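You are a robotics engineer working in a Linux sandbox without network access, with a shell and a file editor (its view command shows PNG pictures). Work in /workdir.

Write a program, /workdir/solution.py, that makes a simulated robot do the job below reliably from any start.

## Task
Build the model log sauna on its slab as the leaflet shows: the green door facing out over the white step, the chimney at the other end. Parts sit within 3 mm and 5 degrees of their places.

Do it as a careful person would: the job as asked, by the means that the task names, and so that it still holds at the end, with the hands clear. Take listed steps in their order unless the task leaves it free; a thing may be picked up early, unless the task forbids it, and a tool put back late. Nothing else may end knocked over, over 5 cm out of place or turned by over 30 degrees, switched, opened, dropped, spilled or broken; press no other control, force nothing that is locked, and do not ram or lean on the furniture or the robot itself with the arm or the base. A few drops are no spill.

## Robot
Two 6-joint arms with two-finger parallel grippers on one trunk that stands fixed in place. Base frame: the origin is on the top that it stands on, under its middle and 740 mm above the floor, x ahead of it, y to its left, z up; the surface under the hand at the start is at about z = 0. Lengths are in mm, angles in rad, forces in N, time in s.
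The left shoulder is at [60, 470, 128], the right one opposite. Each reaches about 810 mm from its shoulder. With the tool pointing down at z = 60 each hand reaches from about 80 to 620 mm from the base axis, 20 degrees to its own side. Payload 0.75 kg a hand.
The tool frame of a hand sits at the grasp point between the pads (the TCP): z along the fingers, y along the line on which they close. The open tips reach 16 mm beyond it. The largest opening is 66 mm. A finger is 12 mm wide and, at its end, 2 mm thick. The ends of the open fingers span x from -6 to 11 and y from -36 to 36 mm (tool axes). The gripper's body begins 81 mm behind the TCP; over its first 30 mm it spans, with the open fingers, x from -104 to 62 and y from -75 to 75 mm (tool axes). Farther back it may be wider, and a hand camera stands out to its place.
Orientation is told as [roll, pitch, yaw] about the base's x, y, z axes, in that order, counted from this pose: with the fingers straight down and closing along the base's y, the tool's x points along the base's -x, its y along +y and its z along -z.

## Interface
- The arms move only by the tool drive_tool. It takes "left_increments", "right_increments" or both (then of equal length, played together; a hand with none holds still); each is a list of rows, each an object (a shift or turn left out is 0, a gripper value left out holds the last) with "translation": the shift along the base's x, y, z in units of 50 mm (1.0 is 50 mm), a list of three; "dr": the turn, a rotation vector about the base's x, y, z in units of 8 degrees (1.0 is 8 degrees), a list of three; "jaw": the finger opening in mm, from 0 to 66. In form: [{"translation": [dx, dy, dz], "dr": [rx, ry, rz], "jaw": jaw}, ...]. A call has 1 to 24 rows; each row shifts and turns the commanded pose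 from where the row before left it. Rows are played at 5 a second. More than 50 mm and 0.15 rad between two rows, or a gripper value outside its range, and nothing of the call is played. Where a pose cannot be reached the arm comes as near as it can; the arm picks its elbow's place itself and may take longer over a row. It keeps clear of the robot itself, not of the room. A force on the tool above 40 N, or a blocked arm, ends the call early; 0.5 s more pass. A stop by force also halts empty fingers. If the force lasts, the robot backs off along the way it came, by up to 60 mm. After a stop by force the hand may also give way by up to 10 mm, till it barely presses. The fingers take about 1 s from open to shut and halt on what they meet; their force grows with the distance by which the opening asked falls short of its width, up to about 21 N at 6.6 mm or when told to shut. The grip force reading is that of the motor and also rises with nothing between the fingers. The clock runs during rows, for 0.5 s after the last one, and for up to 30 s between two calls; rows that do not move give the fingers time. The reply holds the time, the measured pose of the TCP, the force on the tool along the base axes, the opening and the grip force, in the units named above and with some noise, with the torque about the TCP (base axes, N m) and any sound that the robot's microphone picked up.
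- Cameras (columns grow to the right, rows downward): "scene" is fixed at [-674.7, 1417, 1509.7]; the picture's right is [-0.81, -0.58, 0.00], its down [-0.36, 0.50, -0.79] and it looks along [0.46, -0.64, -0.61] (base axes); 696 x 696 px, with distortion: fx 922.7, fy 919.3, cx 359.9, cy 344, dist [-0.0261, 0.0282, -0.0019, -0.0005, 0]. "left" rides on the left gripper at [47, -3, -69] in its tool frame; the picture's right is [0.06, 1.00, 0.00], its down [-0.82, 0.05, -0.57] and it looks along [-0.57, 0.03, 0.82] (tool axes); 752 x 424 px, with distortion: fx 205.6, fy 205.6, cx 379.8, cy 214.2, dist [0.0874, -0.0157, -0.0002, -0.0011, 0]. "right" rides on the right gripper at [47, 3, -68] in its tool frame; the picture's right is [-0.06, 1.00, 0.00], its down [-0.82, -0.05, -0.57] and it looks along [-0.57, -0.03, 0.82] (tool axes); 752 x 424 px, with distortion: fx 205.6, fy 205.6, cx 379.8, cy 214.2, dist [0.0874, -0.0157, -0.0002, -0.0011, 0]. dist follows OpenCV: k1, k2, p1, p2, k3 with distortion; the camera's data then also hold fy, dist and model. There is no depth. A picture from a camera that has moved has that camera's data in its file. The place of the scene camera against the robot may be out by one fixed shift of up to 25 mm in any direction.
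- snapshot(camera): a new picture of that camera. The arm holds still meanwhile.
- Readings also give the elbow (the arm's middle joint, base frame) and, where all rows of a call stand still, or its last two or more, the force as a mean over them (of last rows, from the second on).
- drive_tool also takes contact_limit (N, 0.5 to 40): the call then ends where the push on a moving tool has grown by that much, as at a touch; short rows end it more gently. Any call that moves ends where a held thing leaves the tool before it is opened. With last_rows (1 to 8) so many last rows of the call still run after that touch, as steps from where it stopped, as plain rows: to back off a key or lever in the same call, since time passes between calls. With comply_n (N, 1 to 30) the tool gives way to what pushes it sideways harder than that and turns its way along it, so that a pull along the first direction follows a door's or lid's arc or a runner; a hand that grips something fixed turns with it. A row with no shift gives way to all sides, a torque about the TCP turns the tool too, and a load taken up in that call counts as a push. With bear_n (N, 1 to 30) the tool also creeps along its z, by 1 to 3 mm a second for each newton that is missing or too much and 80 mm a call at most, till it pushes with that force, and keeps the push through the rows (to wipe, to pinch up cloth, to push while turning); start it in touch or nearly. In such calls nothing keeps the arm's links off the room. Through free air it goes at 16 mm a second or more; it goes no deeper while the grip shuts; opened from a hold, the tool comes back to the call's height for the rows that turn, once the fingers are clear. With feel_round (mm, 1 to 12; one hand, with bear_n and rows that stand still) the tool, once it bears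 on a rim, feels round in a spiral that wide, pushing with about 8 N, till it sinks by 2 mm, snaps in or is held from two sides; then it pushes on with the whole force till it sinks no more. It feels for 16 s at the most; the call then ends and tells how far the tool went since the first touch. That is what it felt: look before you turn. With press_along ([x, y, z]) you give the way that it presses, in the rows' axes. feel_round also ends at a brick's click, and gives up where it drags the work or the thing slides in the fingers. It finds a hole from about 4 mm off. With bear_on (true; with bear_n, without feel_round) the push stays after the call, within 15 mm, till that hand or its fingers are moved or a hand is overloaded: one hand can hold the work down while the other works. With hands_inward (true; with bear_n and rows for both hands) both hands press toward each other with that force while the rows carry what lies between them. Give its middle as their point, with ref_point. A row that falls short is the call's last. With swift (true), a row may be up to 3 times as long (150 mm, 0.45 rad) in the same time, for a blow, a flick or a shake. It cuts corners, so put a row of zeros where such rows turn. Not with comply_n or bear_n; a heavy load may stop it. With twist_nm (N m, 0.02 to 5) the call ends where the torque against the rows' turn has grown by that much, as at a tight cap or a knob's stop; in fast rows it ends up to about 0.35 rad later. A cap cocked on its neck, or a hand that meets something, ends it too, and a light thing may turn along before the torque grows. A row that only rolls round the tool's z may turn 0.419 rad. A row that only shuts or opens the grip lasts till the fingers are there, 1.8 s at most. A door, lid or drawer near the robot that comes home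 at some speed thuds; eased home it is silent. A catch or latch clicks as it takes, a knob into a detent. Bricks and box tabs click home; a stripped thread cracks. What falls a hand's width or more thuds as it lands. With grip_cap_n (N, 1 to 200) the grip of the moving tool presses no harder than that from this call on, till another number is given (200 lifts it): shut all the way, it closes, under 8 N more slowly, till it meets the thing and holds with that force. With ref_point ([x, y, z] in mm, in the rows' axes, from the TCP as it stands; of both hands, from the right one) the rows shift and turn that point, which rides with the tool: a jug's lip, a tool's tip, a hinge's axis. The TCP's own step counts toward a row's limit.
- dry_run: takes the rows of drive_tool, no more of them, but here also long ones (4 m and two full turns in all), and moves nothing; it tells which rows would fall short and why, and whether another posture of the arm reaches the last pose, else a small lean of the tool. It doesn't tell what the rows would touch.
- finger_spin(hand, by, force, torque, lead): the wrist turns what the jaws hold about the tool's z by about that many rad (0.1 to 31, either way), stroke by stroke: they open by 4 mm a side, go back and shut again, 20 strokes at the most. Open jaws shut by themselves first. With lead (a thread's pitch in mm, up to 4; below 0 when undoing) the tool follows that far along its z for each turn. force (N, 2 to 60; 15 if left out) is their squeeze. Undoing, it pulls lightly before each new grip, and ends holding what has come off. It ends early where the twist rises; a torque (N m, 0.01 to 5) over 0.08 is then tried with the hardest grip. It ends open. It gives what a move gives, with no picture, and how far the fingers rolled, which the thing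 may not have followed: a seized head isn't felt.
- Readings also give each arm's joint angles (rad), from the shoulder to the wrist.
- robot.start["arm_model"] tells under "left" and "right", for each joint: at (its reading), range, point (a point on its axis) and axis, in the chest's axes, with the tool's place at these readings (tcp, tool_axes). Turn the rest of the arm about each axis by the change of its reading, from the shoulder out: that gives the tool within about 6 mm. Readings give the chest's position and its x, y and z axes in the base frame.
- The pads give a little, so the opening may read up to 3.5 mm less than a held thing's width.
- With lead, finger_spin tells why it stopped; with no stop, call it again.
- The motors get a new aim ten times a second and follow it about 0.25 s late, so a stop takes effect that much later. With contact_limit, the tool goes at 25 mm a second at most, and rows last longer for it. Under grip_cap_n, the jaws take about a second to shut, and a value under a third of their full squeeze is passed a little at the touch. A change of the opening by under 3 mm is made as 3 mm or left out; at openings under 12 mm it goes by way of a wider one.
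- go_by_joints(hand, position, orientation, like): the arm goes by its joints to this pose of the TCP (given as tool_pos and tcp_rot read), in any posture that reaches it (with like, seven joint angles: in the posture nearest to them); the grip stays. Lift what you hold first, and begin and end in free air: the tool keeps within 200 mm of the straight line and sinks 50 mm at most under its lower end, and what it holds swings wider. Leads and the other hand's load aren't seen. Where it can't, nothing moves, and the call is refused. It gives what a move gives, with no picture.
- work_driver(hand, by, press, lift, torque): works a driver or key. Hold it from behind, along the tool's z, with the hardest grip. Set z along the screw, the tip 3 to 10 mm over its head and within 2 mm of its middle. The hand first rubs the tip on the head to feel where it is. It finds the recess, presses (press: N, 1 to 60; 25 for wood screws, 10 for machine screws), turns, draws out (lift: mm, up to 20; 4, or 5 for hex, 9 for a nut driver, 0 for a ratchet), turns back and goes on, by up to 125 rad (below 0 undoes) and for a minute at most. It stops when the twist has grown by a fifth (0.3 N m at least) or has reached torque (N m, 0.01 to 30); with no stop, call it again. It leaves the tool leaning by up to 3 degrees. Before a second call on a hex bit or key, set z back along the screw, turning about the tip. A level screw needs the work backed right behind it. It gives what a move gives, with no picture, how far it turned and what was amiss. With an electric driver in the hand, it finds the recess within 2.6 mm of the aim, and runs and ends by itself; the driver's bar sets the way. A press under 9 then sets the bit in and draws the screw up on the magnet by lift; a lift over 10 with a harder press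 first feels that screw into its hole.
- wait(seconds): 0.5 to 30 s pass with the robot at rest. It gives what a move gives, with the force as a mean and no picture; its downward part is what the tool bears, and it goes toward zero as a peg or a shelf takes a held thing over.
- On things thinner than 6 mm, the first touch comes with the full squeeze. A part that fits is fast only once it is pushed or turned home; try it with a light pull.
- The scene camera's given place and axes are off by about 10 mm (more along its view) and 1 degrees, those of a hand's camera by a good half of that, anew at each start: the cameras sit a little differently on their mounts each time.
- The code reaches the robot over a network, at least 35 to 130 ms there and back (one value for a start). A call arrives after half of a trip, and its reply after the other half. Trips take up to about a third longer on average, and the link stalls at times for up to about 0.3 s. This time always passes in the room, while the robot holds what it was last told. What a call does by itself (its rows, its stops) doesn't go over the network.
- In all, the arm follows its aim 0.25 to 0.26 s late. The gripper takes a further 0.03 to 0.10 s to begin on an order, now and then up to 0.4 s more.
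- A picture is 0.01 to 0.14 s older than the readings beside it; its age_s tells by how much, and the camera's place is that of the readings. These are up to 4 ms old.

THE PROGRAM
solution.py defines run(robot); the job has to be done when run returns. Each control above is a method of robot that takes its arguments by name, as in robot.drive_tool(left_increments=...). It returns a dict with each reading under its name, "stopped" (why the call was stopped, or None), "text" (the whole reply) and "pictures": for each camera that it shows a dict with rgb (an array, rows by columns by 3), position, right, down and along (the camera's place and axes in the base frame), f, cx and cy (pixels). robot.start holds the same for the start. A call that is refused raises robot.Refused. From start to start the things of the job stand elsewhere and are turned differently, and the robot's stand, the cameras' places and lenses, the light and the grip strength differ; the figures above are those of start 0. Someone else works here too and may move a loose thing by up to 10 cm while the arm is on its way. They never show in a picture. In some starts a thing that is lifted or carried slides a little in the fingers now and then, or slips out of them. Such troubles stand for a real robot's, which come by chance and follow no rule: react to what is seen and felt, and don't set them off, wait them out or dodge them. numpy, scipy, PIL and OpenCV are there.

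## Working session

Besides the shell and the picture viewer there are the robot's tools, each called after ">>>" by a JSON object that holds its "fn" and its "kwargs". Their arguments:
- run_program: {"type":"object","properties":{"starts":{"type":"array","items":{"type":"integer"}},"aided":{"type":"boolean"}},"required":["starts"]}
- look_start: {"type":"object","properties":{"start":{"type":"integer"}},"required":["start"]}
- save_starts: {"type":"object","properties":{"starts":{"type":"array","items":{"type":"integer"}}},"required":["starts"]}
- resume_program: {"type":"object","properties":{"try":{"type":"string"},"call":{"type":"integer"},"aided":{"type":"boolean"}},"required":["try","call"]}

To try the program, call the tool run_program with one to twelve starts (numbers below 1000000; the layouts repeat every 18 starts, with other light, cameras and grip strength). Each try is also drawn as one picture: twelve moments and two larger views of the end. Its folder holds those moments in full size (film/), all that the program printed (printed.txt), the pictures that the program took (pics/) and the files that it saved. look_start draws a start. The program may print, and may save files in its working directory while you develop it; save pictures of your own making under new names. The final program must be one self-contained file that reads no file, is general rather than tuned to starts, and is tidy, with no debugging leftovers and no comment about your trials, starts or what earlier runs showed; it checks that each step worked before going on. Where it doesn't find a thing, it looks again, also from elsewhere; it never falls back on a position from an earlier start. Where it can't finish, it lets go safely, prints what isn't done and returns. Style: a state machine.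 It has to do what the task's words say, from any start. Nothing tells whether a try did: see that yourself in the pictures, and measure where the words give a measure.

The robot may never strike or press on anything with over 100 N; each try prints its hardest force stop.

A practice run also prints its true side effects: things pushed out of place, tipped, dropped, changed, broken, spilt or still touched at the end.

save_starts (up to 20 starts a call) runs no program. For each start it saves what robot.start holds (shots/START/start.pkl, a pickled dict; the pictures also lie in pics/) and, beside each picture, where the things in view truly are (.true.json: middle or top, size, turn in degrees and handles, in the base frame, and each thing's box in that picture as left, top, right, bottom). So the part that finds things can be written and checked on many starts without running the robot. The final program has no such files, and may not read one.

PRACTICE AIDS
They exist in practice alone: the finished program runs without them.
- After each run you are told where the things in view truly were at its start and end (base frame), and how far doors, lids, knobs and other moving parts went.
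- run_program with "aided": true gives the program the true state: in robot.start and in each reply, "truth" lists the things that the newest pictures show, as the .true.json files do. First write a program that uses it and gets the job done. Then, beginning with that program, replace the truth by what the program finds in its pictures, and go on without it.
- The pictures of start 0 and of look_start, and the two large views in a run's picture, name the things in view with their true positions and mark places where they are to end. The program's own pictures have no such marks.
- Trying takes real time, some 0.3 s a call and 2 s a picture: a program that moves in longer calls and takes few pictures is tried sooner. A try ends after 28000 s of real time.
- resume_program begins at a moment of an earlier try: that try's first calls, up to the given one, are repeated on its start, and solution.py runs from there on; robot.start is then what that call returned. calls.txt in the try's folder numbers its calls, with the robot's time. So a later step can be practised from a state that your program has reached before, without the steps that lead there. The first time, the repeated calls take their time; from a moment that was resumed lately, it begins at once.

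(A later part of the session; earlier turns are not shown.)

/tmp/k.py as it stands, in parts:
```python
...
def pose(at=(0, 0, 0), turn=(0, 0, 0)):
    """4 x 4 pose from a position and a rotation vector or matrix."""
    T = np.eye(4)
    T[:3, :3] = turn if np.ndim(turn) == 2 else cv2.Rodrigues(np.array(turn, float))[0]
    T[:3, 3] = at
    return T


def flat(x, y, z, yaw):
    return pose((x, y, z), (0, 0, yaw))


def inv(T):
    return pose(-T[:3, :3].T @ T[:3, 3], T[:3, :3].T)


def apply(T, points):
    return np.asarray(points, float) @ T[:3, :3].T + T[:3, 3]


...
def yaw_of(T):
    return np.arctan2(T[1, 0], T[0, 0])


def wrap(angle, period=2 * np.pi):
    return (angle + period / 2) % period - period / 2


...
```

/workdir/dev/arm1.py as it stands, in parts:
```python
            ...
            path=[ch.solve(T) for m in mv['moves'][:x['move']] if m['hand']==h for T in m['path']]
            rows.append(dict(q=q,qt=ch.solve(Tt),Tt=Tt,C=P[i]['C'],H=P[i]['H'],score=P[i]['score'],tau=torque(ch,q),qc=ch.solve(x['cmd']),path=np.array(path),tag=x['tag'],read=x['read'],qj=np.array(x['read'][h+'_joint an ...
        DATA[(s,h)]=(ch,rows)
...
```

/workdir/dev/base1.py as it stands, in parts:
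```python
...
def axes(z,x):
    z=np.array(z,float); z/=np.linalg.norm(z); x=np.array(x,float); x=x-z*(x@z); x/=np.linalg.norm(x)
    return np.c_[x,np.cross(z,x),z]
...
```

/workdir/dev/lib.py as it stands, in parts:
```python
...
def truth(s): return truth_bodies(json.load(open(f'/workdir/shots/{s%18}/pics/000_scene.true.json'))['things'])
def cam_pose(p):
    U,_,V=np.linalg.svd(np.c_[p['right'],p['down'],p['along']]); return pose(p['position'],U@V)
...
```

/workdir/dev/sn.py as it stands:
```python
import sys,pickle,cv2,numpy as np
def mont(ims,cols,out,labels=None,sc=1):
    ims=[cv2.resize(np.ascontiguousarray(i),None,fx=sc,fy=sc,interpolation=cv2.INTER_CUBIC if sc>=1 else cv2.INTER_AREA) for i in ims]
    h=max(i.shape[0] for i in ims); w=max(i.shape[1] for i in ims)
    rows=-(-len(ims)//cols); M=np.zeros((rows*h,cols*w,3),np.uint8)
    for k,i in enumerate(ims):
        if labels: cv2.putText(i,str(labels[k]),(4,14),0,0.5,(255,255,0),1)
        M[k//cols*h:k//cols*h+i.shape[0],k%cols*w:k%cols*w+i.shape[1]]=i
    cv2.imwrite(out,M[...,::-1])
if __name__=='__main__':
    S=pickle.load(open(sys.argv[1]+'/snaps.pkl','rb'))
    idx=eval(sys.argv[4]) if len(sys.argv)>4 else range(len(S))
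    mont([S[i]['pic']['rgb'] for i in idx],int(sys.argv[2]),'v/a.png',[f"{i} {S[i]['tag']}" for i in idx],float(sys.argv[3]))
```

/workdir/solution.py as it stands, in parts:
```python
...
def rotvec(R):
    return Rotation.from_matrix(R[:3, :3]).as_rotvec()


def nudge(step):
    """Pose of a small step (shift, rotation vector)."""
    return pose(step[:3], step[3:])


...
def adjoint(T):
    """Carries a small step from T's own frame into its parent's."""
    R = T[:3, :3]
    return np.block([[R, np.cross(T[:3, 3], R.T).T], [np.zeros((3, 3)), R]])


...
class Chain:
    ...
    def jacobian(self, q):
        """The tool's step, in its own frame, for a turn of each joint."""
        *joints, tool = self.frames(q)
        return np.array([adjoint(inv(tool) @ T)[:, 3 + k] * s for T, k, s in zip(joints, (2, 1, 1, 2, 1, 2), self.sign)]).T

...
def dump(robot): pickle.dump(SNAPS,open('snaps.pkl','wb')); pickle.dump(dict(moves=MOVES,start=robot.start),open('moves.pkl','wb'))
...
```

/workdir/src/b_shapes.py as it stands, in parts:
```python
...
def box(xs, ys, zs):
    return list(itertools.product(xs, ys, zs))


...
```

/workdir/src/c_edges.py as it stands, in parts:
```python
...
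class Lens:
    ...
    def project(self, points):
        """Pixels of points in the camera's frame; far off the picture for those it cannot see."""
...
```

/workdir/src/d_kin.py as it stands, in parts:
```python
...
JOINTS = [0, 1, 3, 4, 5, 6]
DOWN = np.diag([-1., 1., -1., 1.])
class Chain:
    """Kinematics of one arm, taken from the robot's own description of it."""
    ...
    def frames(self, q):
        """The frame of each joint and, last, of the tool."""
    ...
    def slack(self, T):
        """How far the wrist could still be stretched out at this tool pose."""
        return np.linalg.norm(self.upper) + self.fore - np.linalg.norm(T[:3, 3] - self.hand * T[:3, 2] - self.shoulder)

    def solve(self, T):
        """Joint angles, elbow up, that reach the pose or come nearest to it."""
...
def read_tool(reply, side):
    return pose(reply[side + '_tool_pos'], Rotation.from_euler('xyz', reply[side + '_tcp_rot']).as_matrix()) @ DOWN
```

```bash
cd /workdir && cat > dev/plot.py <<'E'
import cv2,numpy as np
def plot(series,size=(250,220),lim=None,title=''):
    im=np.full((size[1],size[0],3),255,np.uint8); P=np.vstack([s for s,_ in series]); lo,hi=(P.min(0),P.max(0)) if lim is None else map(np.array,lim)
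    f=lambda p:np.round(((p-lo)/(hi-lo+1e-9)*(1,-1)+(0,1))*(np.array(size)-20)+10).astype(np.int32)
    for s,c in series:
        cv2.polylines(im,[f(s)],False,c,1,cv2.LINE_AA)
        for p in f(s): cv2.circle(im,tuple(p.tolist()),1,c,-1)
    cv2.putText(im,title+' y %.0f..%.0f'%(lo[1],hi[1]),(4,12),0,.4,(0,0,0)); cv2.rectangle(im,(0,0),size,(150,150,150)); return im
E
cat > dev/arm5.py <<'E'
exec(open('dev/lib.py').read()); from plot import plot
ims=[]
for s in(3,0):
  mv=pickle.load(open(f'runs/007_start{s}/moves.pkl','rb'))
  for h in('left','right'):
    ch=Chain(mv['start'],h); m=[m for m in mv['moves'] if m['hand']==h][1:-1]
    qc=np.array([ch.solve(x['path'][-1]) for x in m])*1000; q=np.array([ch.solve(read_tool(x['read'],h)) for x in m])*1000
    for j in range(6):
        P=np.c_[qc[:,j]-qc[0,j],q[:,j]-qc[0,j]]; c=np.median(P[:48,1])
        ims.append(plot([(P[:50],(0,0,255)),(P[49:77],(0,160,0)),(P[76:81],(255,0,0)),(P[80:],(200,150,0))],lim=((-40,c-40),(40,c+40)),title=f'{s}{h[0]} j{j}'))
mont(ims,6,'v/a.png')
E
python3 dev/arm5.py
```

```text
(no output)
```

View /workdir/v/a.png

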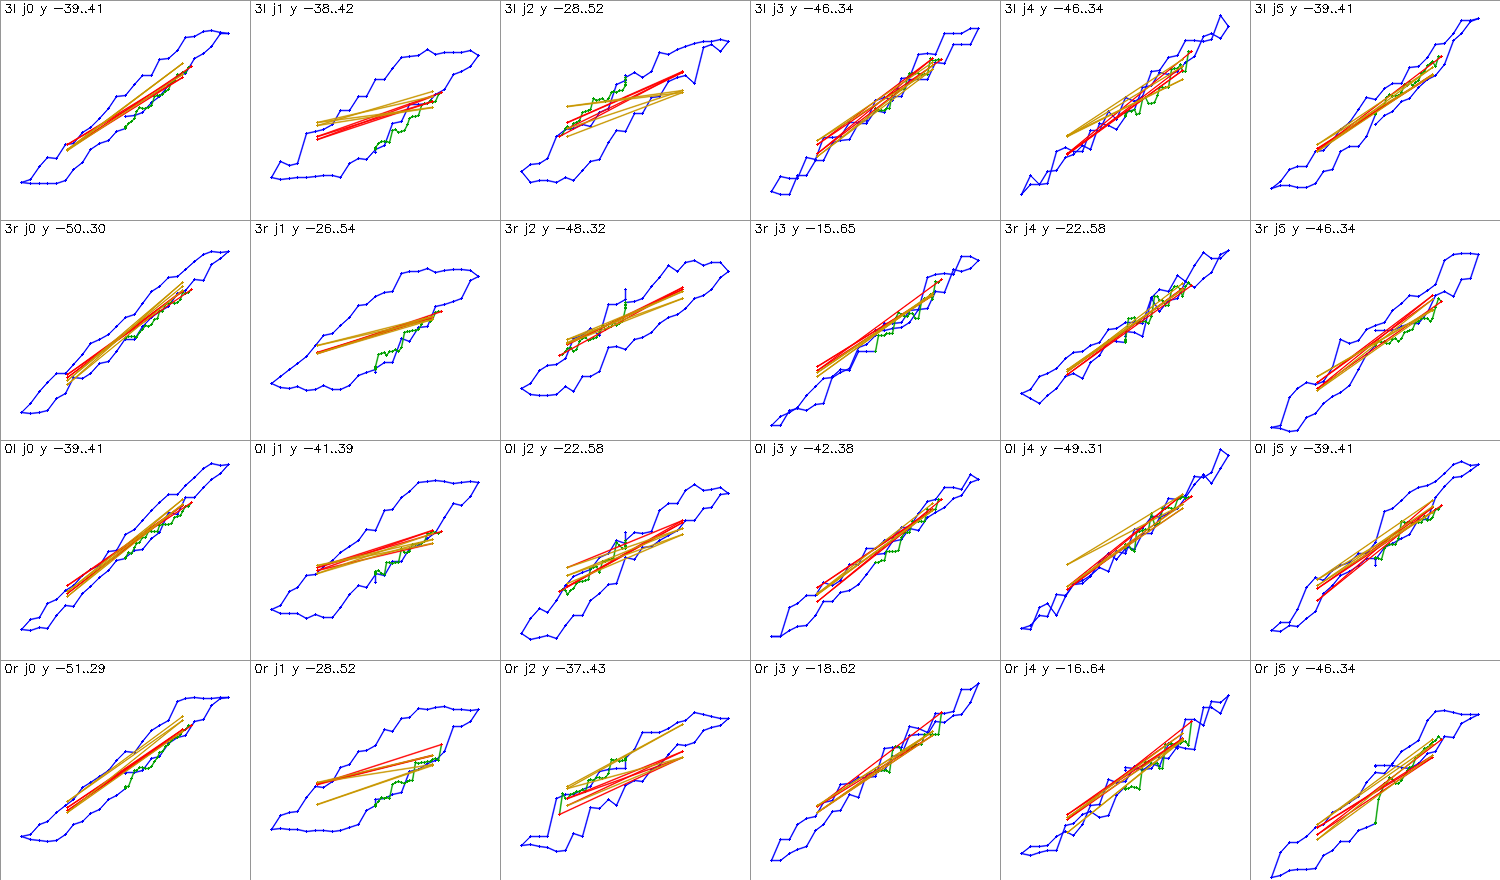

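```bash
cd /workdir && python3 - <<'E'
exec(open('dev/lib.py').read())
mv=pickle.load(open(f'runs/007_start3/moves.pkl','rb')); h='left'
ch=Chain(mv['start'],h); m=[m for m in mv['moves'] if m['hand']==h][1:-1]
for a,b in list(zip(m,m[1:]))[47:70]:
    print(b['path'][-1][:3,3]-a['path'][-1][:3,3],np.subtract(b['read'][h+'_tool_pos'],a['read'][h+'_tool_pos']),1000*np.subtract(b['read'][h+'_tcp_rot'],a['read'][h+'_tcp_rot']),1000*np.subtract(b['read'][h+'_joint angles'],a['read'][h+'_joint angles'])[JOINTS],round(b['read']['t']-a['read']['t'],2))
print(m[3]['read'])
E
```

```text
[-1.75 -1.05 -0.57] [-1.7 -0.7 -0.4] [0. 0. 0.] [ 4.  2. -2.  0.  0.  2.] 0.8
[-1.75 -1.04 -0.57] [-1.7 -0.2 -1.4] [4. 8. 9.] [ 0.  4.  0.  5.  6. 10.] 0.9
[0. 0. 0.] [-0.2 -0.2  0.1] [0. 0. 0.] [ 2.  1. -2.  2.  0.  0.] 0.8
[0. 0. 0.] [ 0.  -0.2  0.1] [0. 0. 0.] [0. 0. 0. 0. 0. 0.] 0.9
[0. 0. 0.] [ 0.2 -0.3  0.3] [-2.  0.  0.] [ 0.  0. -2.  0.  0.  0.] 0.8
[0. 0. 0.] [ 0.  -0.1  0. ] [0. 0. 0.] [0. 0. 0. 0. 0. 0.] 0.8
[-0.59 -0.35 -0.19] [-0.4 -0.3 -0.2] [2. 0. 0.] [ 0.  2. -1.  0.  1.  2.] 0.9
[-0.59 -0.34 -0.19] [-0.4 -0.3 -0.2] [0. 0. 0.] [1. 0. 0. 0. 0. 0.] 0.8
[-0.59 -0.34 -0.19] [-0.4 -0.3  0.1] [0. 0. 0.] [2. 0. 0. 0. 0. 2.] 0.8
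[-0.59 -0.34 -0.19] [-1.3 -1.   0. ] [-2.  0.  0.] [ 2.  0.  0.  0. -1.  3.] 0.9
[-0.59 -0.34 -0.19] [-0.6 -0.3  0.2] [0. 0. 0.] [2. 0. 0. 0. 0. 2.] 0.8
[-0.59 -0.34 -0.19] [-1.2  0.  -1.5] [4. 9. 1.] [ 0.  4. -2.  5.  5.  0.] 0.8
[-0.59 -0.34 -0.19] [ 0.  -0.2  0.1] [0. 0. 0.] [0. 0. 0. 0. 0. 0.] 0.9
[-0.59 -0.34 -0.19] [-0.2 -0.2  0.1] [-2.  0.  0.] [1. 0. 0. 0. 0. 0.] 0.8
[-0.59 -0.34 -0.19] [-0.4 -0.3 -0.1] [0. 0. 0.] [0. 0. 0. 0. 0. 0.] 0.8
[-0.59 -0.34 -0.19] [-1.4 -0.8  0. ] [0. 0. 0.] [ 4.  0. -2.  0.  0.  3.] 0.9
[-0.59 -0.34 -0.19] [-1.5  0.1 -1.3] [3. 7. 0.] [0. 3. 0. 7. 3. 0.] 0.8
[-0.59 -0.34 -0.19] [ 0.  -0.4  0. ] [1. 2. 2.] [ 0.  2. -3.  0.  2.  0.] 0.8
[-0.59 -0.34 -0.19] [-0.1 -0.2 -0.2] [ 0.  0. -2.] [2. 1. 0. 0. 0. 0.] 0.9
[-0.59 -0.33 -0.19] [-0.5 -0.3  0.1] [0. 0. 0.] [0. 0. 0. 0. 0. 2.] 0.8
[-0.59 -0.33 -0.19] [-0.4 -0.3 -0.1] [0. 0. 0.] [1. 0. 0. 0. 0. 0.] 0.8
[-0.59 -0.33 -0.19] [-1.4  0.  -0.8] [7. 3. 0.] [ 2.  4. -5.  0.  7.  4.] 0.9
[-0.6  -0.33 -0.19] [-0.2 -0.3 -0.1] [0. 0. 0.] [2. 0. 0. 0. 2. 0.] 0.8
{'stopped': None, 't': 23.0, 'left_tool_pos': [278.2, 43.4, 108.1], 'left_tcp_rot': [0.011, 0.005, 0.0], 'left_contact_force': [-2.1, 6.2, -1.8], 'left_moment': [-0.02, -0.07, -0.08], 'left_gripper_width': 66.0, 'left_finger_force': 0.0, 'left_joint angles': [1.098, 0.464, 0.0, 1.312, 0.0, 1.375, 1.096], 'left_elbow': [146.1, 303.0, 368.9], 'right_tool_pos': [230.4, -469.6, 255.8], 'right_tcp_rot': [0.016, -0.002, 0.0], 'right_contact_force': [1.5, 0.1, 0.9], 'right_moment': [-0.01, 0.02, -0.08], 'right_gripper_width': 66.0, 'right_finger_force': 0.0, 'right_joint angles': [-0.016, -0.62, 0.0, 2.026, 0.016, 1.735, -0.014], 'right_elbow': [-66.3, -467.8, 407.2], "left joints allow a turn about the tool's z of": [4.014, -1.92], 'chest position':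 [-0.2, -0.2, 128.1], 'chest axes': [[1.0, 0.0, 0.0], [0.0, 1.0, 0.0], [0.0, 0.0, 1.0]]}
```

```bash
cd /workdir && cat > dev/reach.py <<'E'
exec(open('dev/lib.py').read())
st=pickle.load(open('shots/0/start.pkl','rb')); CH={h:Chain(st,h) for h in('left','right')}
q=np.pi/2
PL=dict(long=[flat(s*55,8,78,q) for s in(-1,1)],door=[flat(0,-62,66,0)],short=[flat(0,78,66,0)],gable=[flat(0,8+s*70,78.3,0) for s in(-1,1)],beam=[flat(0,8,125.4,q)],roof=[flat(0,8,88,0)],chimney=[flat(0,60,143,0)])
GZ=dict(long=7,door=7,short=7,gable=42,beam=10,roof=68,chimney=40); HOV=dict(long=25,door=25,short=25,gable=25,beam=30,roof=30,chimney=30)
for s in range(18):
    B=truth(s); slab=B[0][1]; out=[]
    for kind in PL:
      for P in PL[kind]:
        res={}
        for lim in(0,15,30):
          best=(-999,)
          for k,T in B:
            if k!=kind: continue
            for h,ch in CH.items():
              for sym in {'door':[0],'roof':[0],'chimney':[0,1,2,3]}.get(kind,[0,2]):
                for turn in {'roof':[1,3],'chimney':[0,1,2,3]}.get(kind,[0,2]):
                  for tilt in {0,-lim,lim,lim/2,-lim/2}:
                    G=flat(0,0,GZ[kind],turn*q)@pose(turn=(0,np.radians(tilt),0))@DOWN
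                    m=min(ch.slack(pose((0,0,40))@T@G),ch.slack(pose((0,0,HOV[kind]))@slab@P@flat(0,0,0,sym*q)@G))
                    best=max(best,(m,h[0]))
          res[lim]=best
        if res[0][0]<15: out.append(f"{kind}{res[30][1]} "+'/'.join('%d'%res[l][0] for l in res))
    print(s,slab[:2,3].astype(int),int(np.degrees(yaw_of(slab))),'; '.join(out))
print(CH['left'].limits,CH['left'].sign)
E
python3 dev/reach.py
```

```text
0 [308   8] -90 shortr 3/45/86; gablel 0/41/82; roofr 4/28/52; chimneyl -17/22/65
1 [266  -2] -109 roofr -11/11/34; chimneyl -19/15/53
2 [315  -8] -81 shortr 2/39/74; gablel -5/39/85; beaml 10/29/45; roofr 14/23/14; chimneyl -25/18/61
3 [308 -30] -88 gabler 14/54/93; beaml -3/17/38; chimneyl -44/-2/42
4 [346 -15] -89 shortr -1/37/75; gabler -16/22/61; beaml -8/16/41; roofr 6/33/33; chimneyl -53/-12/29
5 [340 -22] -94 shortr 12/53/95; gabler -3/38/79; beaml -11/16/44; roofr 14/38/62; chimneyl -59/-20/19
6 [267   0] -1 doorl 10/29/46; shortr -4/12/27
7 [345  -4] -85 shortr -13/23/60; gablel -23/18/61; beaml 1/23/45; roofr -2/27/53; chimneyl -41/0/44
8 [309   5] -81 shortr -4/32/69; gablel 7/52/98; roofr -3/36/66; chimneyl -13/30/77
9 [339 -17] -88 shortr 2/41/79; gabler -12/26/64; beaml -6/16/40; roofr -13/-10/-13; chimneyl -50/-9/33
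10 [304  25] 88 roofr 0/19/34; chimneyl -29/20/69
11 [289 -25] -90 beaml 8/29/51; chimneyl -33/8/52
12 [316 -42] -98 beaml -17/10/39; chimneyl -65/-27/12
13 [344 -80] -88 doorl -12/35/83; beaml -60/-38/-16; chimneyr -31/4/39
14 [328  -1] -87 shortr -4/35/73; gablel -14/27/70; beaml 11/33/56; roofr 3/27/27; chimneyl -32/9/52
15 [302  -2] 2 doorl -5/13/31; shortr -13/7/27; roofr 13/13/13
16 [220 -51] -107 beaml 7/35/64; chimneyl -40/-2/37
17 [250  15] 83 roofr 0/19/16
[[-3.05  3.05]
 [-1.82  1.22]
 [ 0.03  3.11]
 [-3.05  3.05]
 [-1.83  2.2 ]
 [-3.05  3.05]] [-1.  1.  1. -1.  1. -1.]
```

```bash
cd /workdir && cat > dev/grip.py <<'E'
exec(open('dev/lib.py').read())
ims=[]
for s in (0,1,2,4,5,7,9,11):
    d=pickle.load(open(f'shots/{s}/start.pkl','rb')); p=d['pictures']['scene']; lens=Lens(p); C=cam_pose(p)
    h='left' if C[1,3]>0 else 'right'; T=inv(C)@read_tool(d,h); c=lens.project(apply(T,[(0,0,-90)]))[0].astype(int); sc=3
    im=cv2.resize((255*(p['rgb']/255.)**.5).astype(np.uint8),None,fx=sc,fy=sc,interpolation=cv2.INTER_CUBIC)
    pts=(lens.project(apply(T,box((-104,62),(-75,75),(-81,-111))))*sc).astype(int)
    for a in range(8):
        for b in(1,2,4):
            if not a&b: cv2.line(im,tuple(pts[a].tolist()),tuple(pts[a|b].tolist()),(255,0,0) if a<4 and (a|b)<4 else (0,255,255),1)
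    x0,y0=max(c[0]-65,0)*sc,max(c[1]-70,0)*sc; ims.append(im[y0:y0+140*sc,x0:x0+130*sc])
mont(ims,4,'v/a.png')
E
python3 dev/grip.py
```

```text
(no output)
```

View /workdir/v/a.png

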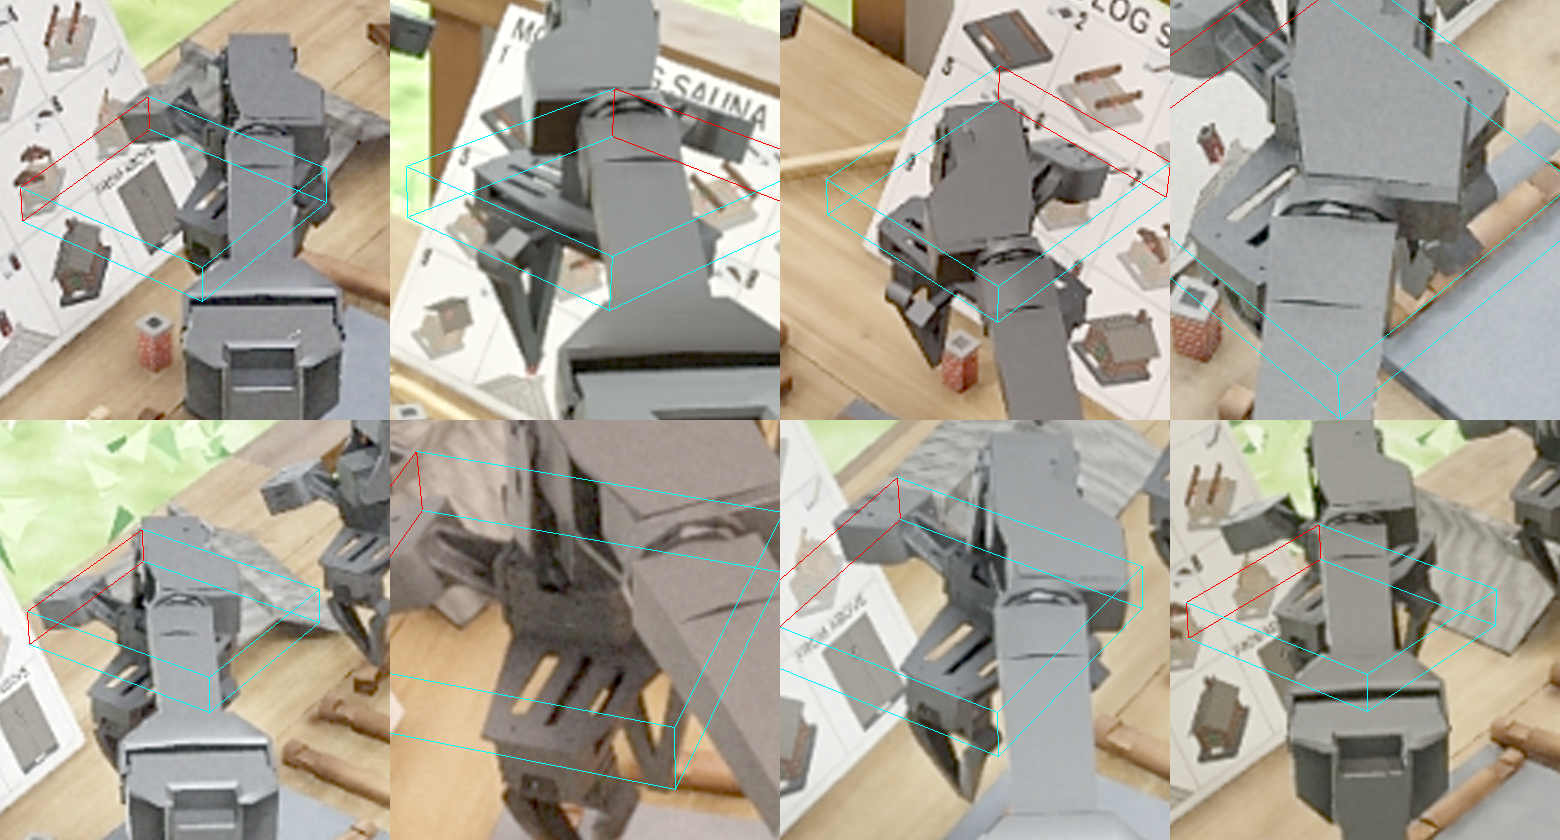

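```bash
cd /workdir && cat > dev/arm6.py <<'E'
exec(open('dev/lib.py').read())
def feats(ch,q,sg):
    F=ch.frames(q); out=np.zeros((6,6))
    for j,(T,k,s) in enumerate(zip(F,(2,1,1,2,1,2),ch.sign)):
        ax=s*T[:3,k]; g=np.array([0,0,-1.])
        vs=[(F[2][:3,3]-F[1][:3,3])/300*(j<=1),(F[4][:3,3]-F[2][:3,3])/300*(j<=2),F[6][:3,2],F[6][:3,0],F[6][:3,1]*sg]
        out[j,:5]=[ax@np.cross(v,g) for v in vs]; out[j,5]=0
    return out
E=[];X=[];U=[];K=[]
for run in('006_start0','006_start3','006_start10'):
    mv=pickle.load(open(f'runs/{run}/moves.pkl','rb'))
    for h,sg in(('left',1),('right',-1)):
        ch=Chain(mv['start'],h); y=None; b=np.array([5,13,9,2,2,5])*1e-3
        for m in mv['moves']:
            if m['hand']!=h: continue
            for T in m['path']:
                c=ch.solve(T); y=c if y is None else np.clip(y,c-b,c+b)
            q=ch.solve(read_tool(m['read'],h)); E.append(wrap(c-q)*1000); X.append(feats(ch,q,sg)); U.append((c-y)/b); K.append(run+h)
E,X,U,K=map(np.array,(E,X,U,K))
for j in range(6):
    A=np.c_[X[:,j],U[:,j]]; w=np.linalg.lstsq(np.r_[A,np.eye(7)*.3],np.r_[E[:,j],np.zeros(7)],rcond=None)[0]; r=E[:,j]-A@w
    print(j,w,'rms',E[:,j].std().round(1),r.std().round(1),[round(float(r[K==k].mean()),1) for k in np.unique(K)])
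E
python3 dev/arm6.py
```

```text
0 [0.  0.  0.  0.  0.  0.  4.3] rms 9.7 8.8 [-1.1, 1.3, 1.1, -0.2, -0.5, 2.8]
1 [-20.05  -3.4   11.54 -10.81 -13.76   0.    11.7 ] rms 16.3 6.7 [0.1, 4.4, 0.6, 0.9, -3.9, -2.0]
2 [  0.    10.47 -33.33  18.07  22.08   0.     8.9 ] rms 20.7 12.6 [3.1, -5.1, -8.9, -0.7, 7.3, 4.8]
3 [  0.     0.   -27.42 -13.49 -19.26   0.     0.55] rms 18.1 3.4 [0.4, -0.8, 1.7, -0.6, 1.3, 1.1]
4 [ 0.    0.   37.06 -8.25 -8.07  0.    0.7 ] rms 18.5 15.0 [-16.7, -12.9, -4.4, -10.6, -19.7, -14.8]
5 [   0.      0.      0.   -170.17   19.11    0.      2.08] rms 11.3 10.0 [-2.8, 2.3, 1.8, -6.8, -4.1, -2.5]
```

```bash
cd /workdir && cat > src/e_arm.py <<'E'
# ---------------------------------------------------------------- moving an arm

PLAY = np.array([3.5, 10, 6, 1, 1, 3.5]) / 1000       # how far each joint trails its command, rad
SCATTER = np.array([.6, .7, .9, 2.5, 2.5, 1]) / 1000   # how exactly it makes a small step, rad
SAG = 9.                                               # how far the tool hangs below its command, mm
OPEN = 66.


class Stopped(Exception):
    """A move ended early: the tool met something or lost what it held."""


def between(A, B, share):
    """The pose that lies this share of the straight way from A to B."""
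    turn = pose(turn=share * rotvec(B @ inv(A)))[:3, :3]
    return pose(A[:3, 3] + share * (B[:3, 3] - A[:3, 3]), turn @ A[:3, :3])


def gap(A, B):
    """Shift and turn from A to B along the world's axes."""
    return np.r_[B[:3, 3] - A[:3, 3], rotvec(B @ inv(A))]


def raised(T, height):
    return pose((0, 0, height)) @ T


class Arm:
    """One arm. Poses are true poses in the world; the errors of its readings are learnt from pictures."""

    def __init__(self, robot, side):
        self.robot, self.side, self.sign = robot, side, 1 if side == 'left' else -1
        self.chain = Chain(robot.start, side)
        self.aim = read_tool(robot.start, side)
        self.errors, self.lead = np.zeros(23), np.zeros(6)
        self.take(robot.start)

    def take(self, reply):
        self.q = self.chain.solve(read_tool(reply, self.side))
        self.width = reply[self.side + '_gripper_width']

    def ends(self):
        """The errors at the shoulder and at the tool."""
        shoulder = pose(self.chain.shoulder)
        return shoulder @ nudge(np.r_[self.errors[6:11], 0]) @ inv(shoulder), nudge(self.errors[11:17] + self.errors[17:])

    def tool(self, q=None):
        base, tip = self.ends()
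        return base @ self.chain.tool((self.q if q is None else q) + self.errors[:6]) @ tip

    def sensitivity(self, q):
        """The tool's step, in its own frame, for a change of each error."""
        at_shoulder = adjoint(inv(self.tool(q)) @ pose(self.chain.shoulder))[:, :5]
        return np.hstack([self.chain.jacobian(q + self.errors[:6]), at_shoulder, np.eye(6), np.eye(6)])

    def joints(self, T):
        base, tip = self.ends()
        return self.chain.solve(inv(base) @ T @ inv(tip)) - self.errors[:6]

    def slack(self, T):
        """Reach to spare at this pose, both for the true arm and for its command."""
        base, tip = self.ends()
        return min(self.chain.slack(inv(base) @ T @ inv(tip)), self.chain.slack(self.chain.tool(self.joints(T))))

    def drive(self, aims, jaw=None, still=0, **options):
        """Plays commanded poses, cut into rows that the robot accepts."""
        rows, q, aimed = [], self.q, self.chain.solve(self.aim)
        for A, B in zip([self.aim] + aims, aims):
            step = gap(A, B)
            count = int(max(np.linalg.norm(step[:3]) / 45, np.linalg.norm(step[3:]) / 0.14)) + 1
            rows += [dict(translation=(step[:3] / 50 / count).tolist(), dr=(step[3:] / np.radians(8) / count).tolist())] * count
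        rows += [dict(translation=[0, 0, 0])] * still
        if jaw is not None:
            rows[0] = dict(rows[0], jaw=float(jaw))
        self.aim = aims[-1] if aims else self.aim
        for first in range(0, len(rows), 24):
            reply = self.robot.drive_tool(**{self.side + '_increments': rows[first:first + 24]}, **options)
            self.take(reply)
            if reply['stopped']:
                self.aim, self.lead = read_tool(reply, self.side), np.zeros(6)
                raise Stopped(reply['stopped'])
        moved = self.q - q
        self.lead = (self.lead + self.chain.solve(self.aim) - aimed - moved).clip(-PLAY, PLAY)
        self.lead = np.where(abs(moved) > 0.003, np.sign(moved) * PLAY, self.lead)

    def travel(self, poses, **options):
        """A long, quick move; it ends within about a centimetre."""
        self.drive([raised(self.chain.tool(self.joints(T)), SAG) for T in poses], **options)
        self.lead = self.lead / 2

    def aims_for(self, steps):
        """Commands for these joint steps from here; each begins by taking up the joints' play."""
        way = np.where(abs(steps[-1]) > 0.0003, np.sign(steps[-1]) * PLAY - self.lead, 0)
        return [self.chain.tool(self.chain.solve(self.aim) + way + step) for step in steps]

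    def glide(self, T, stride=12., **options):
        """A short, straight move; it ends within a few millimetres."""
        here = self.tool()
        count = int(np.linalg.norm(gap(here, T)[:3]) / stride) + 1
        self.drive(self.aims_for([self.joints(between(here, T, (k + 1) / count)) - self.q for k in range(count)]), **options)

    def settle(self, T, within, point=(0, 0, 0), tries=9):
        """Brings a point of the tool to its place in T, within (x, y, z, roll, pitch, yaw); tells whether it got there."""
        for _ in range(tries):
            here = self.tool() @ pose(point)
            miss = gap(here, T @ pose(point)) / within
            if abs(miss).max() < 1:
                return True
            J = adjoint(pose(turn=here[:3, :3]) @ pose(-np.array(point))) @ self.chain.jacobian(self.q) / np.c_[within]
            self.drive(self.aims_for([self.best_step(J, miss)]))
        return False

    def best_step(self, J, miss):
        """The step that is likely to leave the least of the miss; joints that would only add scatter stay still."""
        choices = []
        for used in list(itertools.product((False, True), repeat=6))[1:]:
            step, used = np.zeros(6), np.array(used)
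            step[used] = np.linalg.lstsq(J[:, used], miss, rcond=None)[0]
            scatter = used * (SCATTER + 0.2 * abs(np.sign(step) * PLAY - self.lead) + 0.03 * abs(step))
            choices.append((((J @ step - miss) ** 2).sum() + ((J * scatter) ** 2).sum(), step.tolist()))
        return np.array(min(choices)[1])

    def jaws(self, width, still=4, **options):
        self.drive([], jaw=width, still=still, **options)


E
cat > dev/ex6.py <<'E'
import pickle
np.set_printoptions(precision=1,suppress=True,linewidth=200)
LOG=open('log.txt','w'); SN=[]
def say(*a): print(*a,file=LOG,flush=True)
def go(a,T):
    q0,q1=a.q,a.joints(T); z0=a.tool()[2,3]; n=int(max(abs(q1-q0).max()/.12,np.linalg.norm(gap(a.tool(),T)[:3])/35))+1; Ts=[]
    for k in range(1,n+1):
        X=a.tool(q0+(q1-q0)*k/n); X[2,3]=z0+(T[2,3]-z0)*k/n; Ts.append(X)
    a.travel(Ts,still=1)
def snap(a):
    w=a.robot.wait(seconds=.5); a.take(w); o=a.robot.snapshot(camera=a.side); SN.append(dict(hand=a.side,pic=o['pictures'][a.side],q=a.q,width=a.width,tag=''))
VIEWS=[(230,60,220,0,0),(290,70,170,-90,0),(260,30,150,90,0),(380,110,200,0,0),(480,260,250,0,0),(500,450,250,0,15),(330,330,260,0,0),(330,500,260,-90,0),(170,250,260,0,0)]
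def run(robot):
    A=[Arm(robot,h) for h in('left','right')]; rng=np.random.default_rng(0)
    try:
        for a in A: go(a,flat(230,a.sign*470,250,0)@DOWN)
        for a in A:
            for x,y,z,yaw,p in VIEWS: go(a,flat(x,a.sign*y,z,a.sign*np.radians(yaw))@pose(turn=(0,-np.radians(p),0))@DOWN); snap(a)
            if TEST:
              d=a.drive; cnt=[0]
              def dd(*x,**k): cnt[0]+=1; return d(*x,**k)
              a.drive=dd; go(a,flat(280,a.sign*60,130,0)@DOWN); n=0
              while n<8:
                T=flat(rng.uniform(200,400),rng.uniform(-80,80),rng.uniform(70,110),rng.choice([0,1.57,-1.57]))@pose(turn=(0,rng.choice([0,-.4,.4]),0))@DOWN
                if a.slack(raised(T,30))<10 or abs(a.joints(T)[5])>2.9: continue
                n+=1; u=np.r_[1,1,1,57,57,57]; go(a,raised(T,30)); say('slack',round(a.slack(T)),'travel',gap(a.tool(),raised(T,30))*u)
                a.glide(raised(T,8)); say(' glide',gap(a.tool(),raised(T,8))*u); cnt[0]=0
                ok=a.settle(raised(T,8),np.r_[.5,.5,1,.015,.015,.005]); say(' settle',ok,cnt[0],gap(a.tool(),raised(T,8))*u)
                for z in(4,-1): a.glide(raised(T,z)); say(' down',gap(a.tool(),raised(T,z))*u)
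                a.glide(raised(T,30)); say(' up',gap(a.tool(),raised(T,30))*u)
              go(a,flat(280,a.sign*100,200,0)@DOWN)
            go(a,flat(230,a.sign*470,250,0)@DOWN)
    finally: pickle.dump(SN,open('snaps.pkl','wb')); pickle.dump(robot.start,open('start.pkl','wb'))
E
(cat src/[a-e]_*.py dev/ex6.py; echo "TEST=True") > solution.py
```

```text
(no output)
```

>>> {"fn": "run_program", "kwargs": {"starts": [31]}}

```text
start 31: the program ran to its end; ended at 329 s after 270 calls; force stops 0; side effects: none; picture: runs/008_start31/film.png
truly, at the start (base frame, mm): slate slab middle [344.0, -80.0, 15.0], turned -88.0 degrees; long log middle [236.0, 69.0, 12.0], turned 169.0 degrees; long log middle [396.0, -213.0, 12.0], turned 1.0 degrees; door log middle [184.0, 311.0, 12.0], turned -78.0 degrees; short log middle [237.0, -430.0, 12.0], turned -17.0 degrees; long log middle [240.0, 140.0, 12.0], turned -2.0 degrees; long log middle [366.0, -260.0, 12.0], turned -1.0 degrees; door log middle [292.0, 335.0, 12.0], turned -104.0 degrees; short log middle [394.0, -429.0, 12.0], turned -89.0 degrees; long log middle [329.0, 217.0, 12.0], turned 2.0 degrees; long log middle [314.0, -308.0, 12.0], turned 0.0 degrees; gable middle [465.0, 388.0, 28.0], turned -91.0 degrees; gable middle [439.0, -437.0, 28.0], turned -87.0 degrees; ridge beam middle [556.0, 262.0, 9.0], turned 8.0 degrees; model roof middle [614.0, -444.0, 34.0], turned -126.0 degrees; model chimney middle [393.0, 52.0, 23.0], turned 103.0 degrees
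truly, at the end (base frame, mm): slate slab middle [344.0, -80.0, 15.0], turned -88.0 degrees; long log middle [236.0, 69.0, 12.0], turned 169.0 degrees; long log middle [396.0, -213.0, 12.0], turned 1.0 degrees; door log middle [184.0, 311.0, 12.0], turned -78.0 degrees; short log middle [237.0, -430.0, 12.0], turned -17.0 degrees; long log middle [240.0, 140.0, 12.0], turned -2.0 degrees; long log middle [366.0, -260.0, 12.0], turned -1.0 degrees; door log middle [292.0, 335.0, 12.0], turned -104.0 degrees; short log middle [394.0, -429.0, 12.0], turned -89.0 degrees; long log middle [329.0, 217.0, 12.0], turned 2.0 degrees; long log middle [314.0, -308.0, 12.0], turned 0.0 degrees; gable middle [465.0, 388.0, 28.0], turned -91.0 degrees; gable middle [439.0, -437.0, 28.0], turned -87.0 degrees; ridge beam middle [556.0, 262.0, 9.0], turned 8.0 degrees; model roof middle [614.0, -444.0, 34.0], turned -126.0 degrees; model chimney middle [393.0, 52.0, 23.0], turned 103.0 degrees
```

```bash
cd /workdir && paste - - - - - - < runs/008_start31/log.txt | sed 's/  */ /g; s/\t/ /g' | cut -c1-260; python3 dev/sn.py runs/008_start31 4 0.5 'range(18)'
```

```text
slack 103 travel [ 4.4 -1.7 -11.4 -0.1 -1.8 -0.1]  glide [-1.2 -1.2 -0.1 -0.1 -0.2 0.1]  settle False 9 [ 0.8 -0.1 -1.2 -0.3 0.4 -0.1]  down [ 1.2 0.6 -0.7 -0.1 0.2 0.1]  down [-0.5 -0.3 0. -0. -0. 0.1]  up [ 0.2 -0.8 4.4 -0.1 -0.3 -0.2]
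slack 120 travel [ 2.6 0.1 0.2 -1.1 -2.2 0.5]  glide [-0.1 -1.5 0.2 0. -0.4 0.2]  settle False 9 [ 0.2 0.3 1.8 0.3 0.2 -0.1]  down [ 1.4 -0.9 -1.6 0. -0.2 0. ]  down [-0.6 0.9 -4.8 0.3 0.4 0. ]  up [-0.6 0.2 5. -0.3 -0.2 0. ]
slack 113 travel [ -0.4 -4.2 -12.6 -1.9 0.7 -0.1]  glide [ 3.3 -0.4 -0.7 -0.1 0. 0.1]  settle False 9 [ 0.2 0.6 0.2 -0.3 -1.4 -0.1]  down [ 0.1 -0.5 3.1 -0.4 -0.3 -0.1]  down [ 0.3 -0.4 -1.4 -0.1 -0.1 -0.1]  up [-0.5 0.5 1.6 -0.1 0. 0.3]
slack 42 travel [ 2.7 -0.8 -13.5 -1.9 0.4 0.5]  glide [ 0.9 -0.2 4.6 -0.5 -0.2 -0.1]  settle True 2 [ 0.5 -0.2 0.3 0.1 0.1 -0. ]  down [ 0.4 -1.1 1.7 0.1 0.1 0.2]  down [-0.4 0.1 -3.3 0. -0.1 -0.2]  up [-1.2 1.1 3.2 0.2 -0.1 -0.1]
slack 188 travel [ 2.5 0.3 -6. -0.9 -2.1 0.3]  glide [ 0.8 -1.7 -2.9 0.5 -0.1 0.6]  settle True 6 [-0.4 -0.2 -0.1 0. -0.1 -0. ]  down [ 0.2 -0.6 -0.2 -0.2 0.1 0. ]  down [ 0.9 -0.4 -0.3 -0.1 -0.2 -0.3]  up [ 0.8 -0.2 2.6 0.1 -0.5 -0.1]
slack 128 travel [ -0.2 -3.8 -12. -0. 0.3 -0.1]  glide [-0.1 1.1 -1.2 0.1 0.2 0.1]  settle True 6 [-0.2 0. -0.8 0.8 0.8 0. ]  down [ 1.5 -0.5 0.2 -0.2 0. -0. ]  down [ 0.5 1.5 -1.4 0.5 0.3 0.1]  up [-0.1 -0.1 2.8 -0.5 -0.3 -0.1]
slack 102 travel [ 5.4 -2. -10.4 -0.4 -1.8 0.2]  glide [-0.3 0.6 -0.9 -0. -0.2 0.3]  settle True 7 [-0.2 -0.4 0. 0.2 0.2 0.1]  down [ 0.2 0.4 -2.3 0.3 0.1 -0.2]  down [ 0.3 -0.5 -0.8 0.1 -0. 0.2]  up [-0.6 0. 4.8 -0.7 -0.3 0.1]
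slack 33 travel [ -0.5 -3.5 -10.7 -0.4 -1.8 -0.4]  glide [ 1. 0.8 1.6 -0.1 0. 0.2]  settle False 9 [-0.2 0.4 -0.2 -0.8 0.4 -0. ]  down [ 1.6 -0.5 1.9 -0.6 -0.2 0.3]  down [ 0.7 -0.1 0.1 0.1 -0.2 0.3]  up [-0.1 -0.1 1.6 -0.1 -0.1 -0.2]
slack 186 travel [ 3.2 -0.6 0.5 2.6 0.3 -0.5]  glide [-0.5 3. -2.7 0.1 0.4 0.8]  settle False 9 [-0.5 0.7 0.2 -0.1 -0.5 -0. ]  down [-1.8 -0.8 -2.7 -0.5 0. 0.2]  down [ 0.7 0.4 -0.4 -0.1 0. 0.2]  up [-0.6 0.7 2.8 0.6 0. -0.2]
slack 24 travel [-0.3 3.7 -1.5 0.3 0.2 -0.1]  glide [-0. -2.5 1.4 0.1 0.1 -0.1]  settle False 9 [0.2 0.3 0.9 1.6 0.2 0.1]  down [ 1.5 -1.3 0.5 0.2 0.1 -0.3]  down [ 1.1 -0.4 -0.6 -0.3 -0. -0.3]  up [ 0.5 0.5 -3.9 -0.3 0.1 0.2]
slack 98 travel [ 3.4 -0.4 6.1 2.7 0.3 -0.2]  glide [-0.7 2.2 -1.7 0.4 0.2 0.4]  settle False 9 [-0.2 -1.8 -2.6 -1.6 -0. 0.1]  down [-1.6 0.7 -1.2 -0.3 0.3 0.1]  down [-1.8 0.8 -1.3 -0. 0.2 0.1]  up [ 0.8 0.6 5.8 0.5 -0.5 0. ]
slack 119 travel [2.2 0.1 4.9 2.7 0.3 0. ]  glide [-1.4 2. -1.7 0.1 0.3 0.6]  settle False 9 [ 1.2 1.7 1.2 -1.1 -0.4 -0.2]  down [-2.4 0.2 -3.9 -0.7 0.2 0.3]  down [-1.4 0. -0.8 -0. -0.1 0.1]  up [ 0.7 -1.1 3.1 0.5 0.1 -0.1]
slack 105 travel [ 0.9 4. -3.9 2.1 0.6 0.5]  glide [-0.4 -1.2 0.8 0.1 0.1 -0. ]  settle False 9 [ 0. -0.3 1.5 0.6 -1.5 0.2]  down [-3.4 1.2 1.7 0.5 -0.2 0.4]  down [-0.1 0.6 -0.5 0. 0.1 0.2]  up [ 0.5 0.2 1.4 -0. 0.2 -0.4]
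slack 53 travel [ 3.4 1.6 -4.6 0.6 0.2 0.6]  glide [-0. -0.7 0.9 -0. 0. -0.2]  settle False 9 [ 0.1 0.4 -0.9 0.4 -1. -0.2]  down [-1. 1.3 3.8 0.3 -0.3 0.2]  down [-1.2 0.8 -0.7 0.3 0.2 0.1]  up [ 0.7 0.4 1.7 -0.1 -0.1 -0.2]
slack 39 travel [ 3.5 3.7 -4.8 0.1 0.4 0.1]  glide [-1.2 -1.1 1.7 -0. -0.2 0.2]  settle False 9 [ 0.4 1.3 -0.6 1.5 -1.4 -0.1]  down [-1.1 0.5 3.6 0.4 -0.4 0.5]  down [-0.6 0.5 0.4 -0. 0.3 -0.1]  up [ 0.6 0.6 1.1 0.2 -0.2 -0.1]
slack 52 travel [-0.7 1.7 6.3 1.6 -1.8 0.6]  glide [ 0.3 0.2 -2.3 -0.2 -0.3 -0.5]  settle True 2 [-0.1 0.1 0.1 -0.5 0.5 0.2]  down [ 1.8 -0.1 -2.9 0. -0.2 -0.5]  down [-0.6 -0.7 -1.4 -0.2 0.2 0.1]  up [ 0.2 1.2 5.5 0.4 -0.1 0.2]
```

View /workdir/v/a.png

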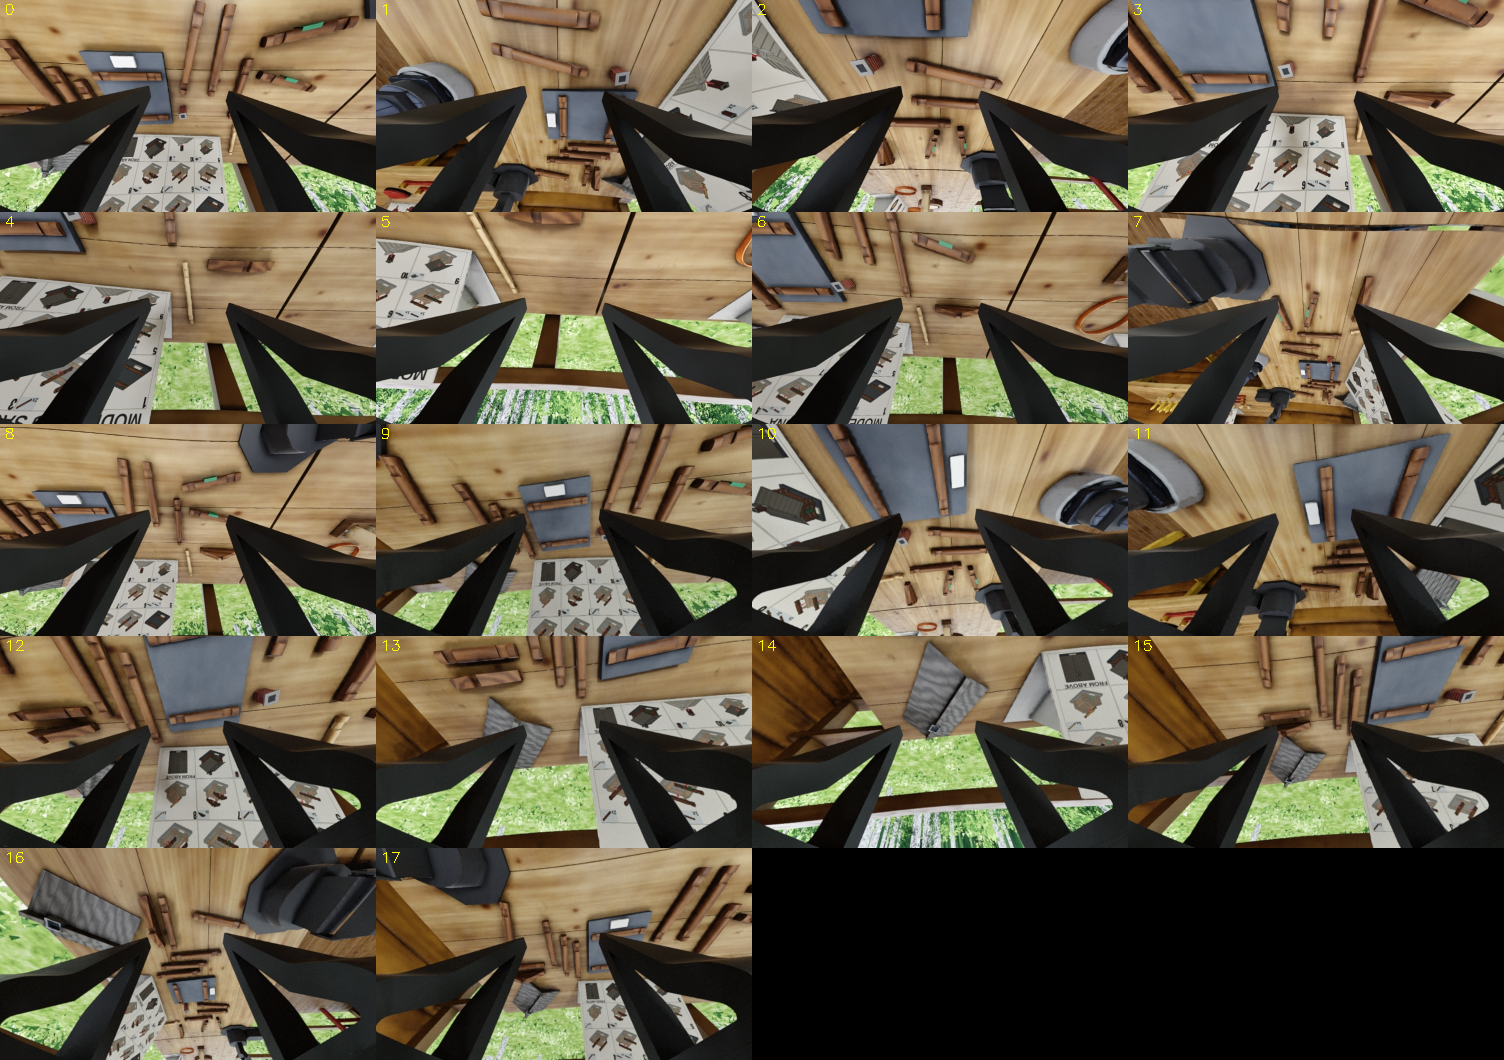

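```bash
cd /workdir && python3 - <<'E'
s=open('dev/ex6.py').read()
s=s.replace("def dd(*x,**k): cnt[0]+=1; return d(*x,**k)","def dd(*x,**k):\n                cnt[0]+=1; c0,q0,l0,T0=a.chain.solve(a.aim),a.q,a.lead,a.tool(); d(*x,**k); ST.append((a.side,cnt[0],c0,a.chain.solve(a.aim),q0,a.q,l0,T0,a.tool(),x[0]))")
s=s.replace("SN=[]","SN=[]; ST=[]").replace("finally: ","finally: pickle.dump(ST,open('steps.pkl','wb')); ")
open('dev/ex6.py','w').write(s)
E
(cat src/[a-e]_*.py dev/ex6.py; echo "TEST=True") > solution.py
```

```text
(no output)
```

>>> {"fn": "run_program", "kwargs": {"starts": [24]}}

```text
start 24: the program ran to its end; ended at 338 s after 251 calls; force stops 0; side effects: none; picture: runs/009_start24/film.png
truly, at the start (base frame, mm): slate slab middle [267.0, -1.0, 15.0], turned -1.0 degrees; long log middle [233.0, 155.0, 12.0], turned -5.0 degrees; long log middle [335.0, -150.0, 12.0], turned 0.0 degrees; door log middle [260.0, 415.0, 12.0], turned -100.0 degrees; short log middle [237.0, -437.0, 12.0], turned 69.0 degrees; long log middle [357.0, 218.0, 12.0], turned 178.0 degrees; long log middle [341.0, -215.0, 12.0], turned 2.0 degrees; door log middle [332.0, 400.0, 12.0], turned -80.0 degrees; short log middle [348.0, -432.0, 12.0], turned 78.0 degrees; long log middle [315.0, 262.0, 12.0], turned -5.0 degrees; long log middle [258.0, -285.0, 12.0], turned 10.0 degrees; gable middle [98.0, 291.0, 28.0], turned 47.0 degrees; gable middle [479.0, -443.0, 28.0], turned 180.0 degrees; ridge beam middle [466.0, 397.0, 9.0], turned -62.0 degrees; model roof middle [577.0, -286.0, 34.0], turned -90.0 degrees; model chimney middle [405.0, 110.0, 23.0], turned 174.0 degrees
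truly, at the end (base frame, mm): slate slab middle [267.0, -1.0, 15.0], turned -1.0 degrees; long log middle [233.0, 155.0, 12.0], turned -5.0 degrees; long log middle [335.0, -150.0, 12.0], turned 0.0 degrees; door log middle [260.0, 415.0, 12.0], turned -100.0 degrees; short log middle [237.0, -437.0, 12.0], turned 69.0 degrees; long log middle [357.0, 218.0, 12.0], turned 178.0 degrees; long log middle [341.0, -215.0, 12.0], turned 2.0 degrees; door log middle [332.0, 400.0, 12.0], turned -80.0 degrees; short log middle [348.0, -432.0, 12.0], turned 78.0 degrees; long log middle [315.0, 262.0, 12.0], turned -5.0 degrees; long log middle [258.0, -285.0, 12.0], turned 10.0 degrees; gable middle [98.0, 291.0, 28.0], turned 47.0 degrees; gable middle [479.0, -443.0, 28.0], turned 180.0 degrees; ridge beam middle [466.0, 397.0, 9.0], turned -62.0 degrees; model roof middle [577.0, -286.0, 34.0], turned -90.0 degrees; model chimney middle [405.0, 110.0, 23.0], turned 174.0 degrees
```

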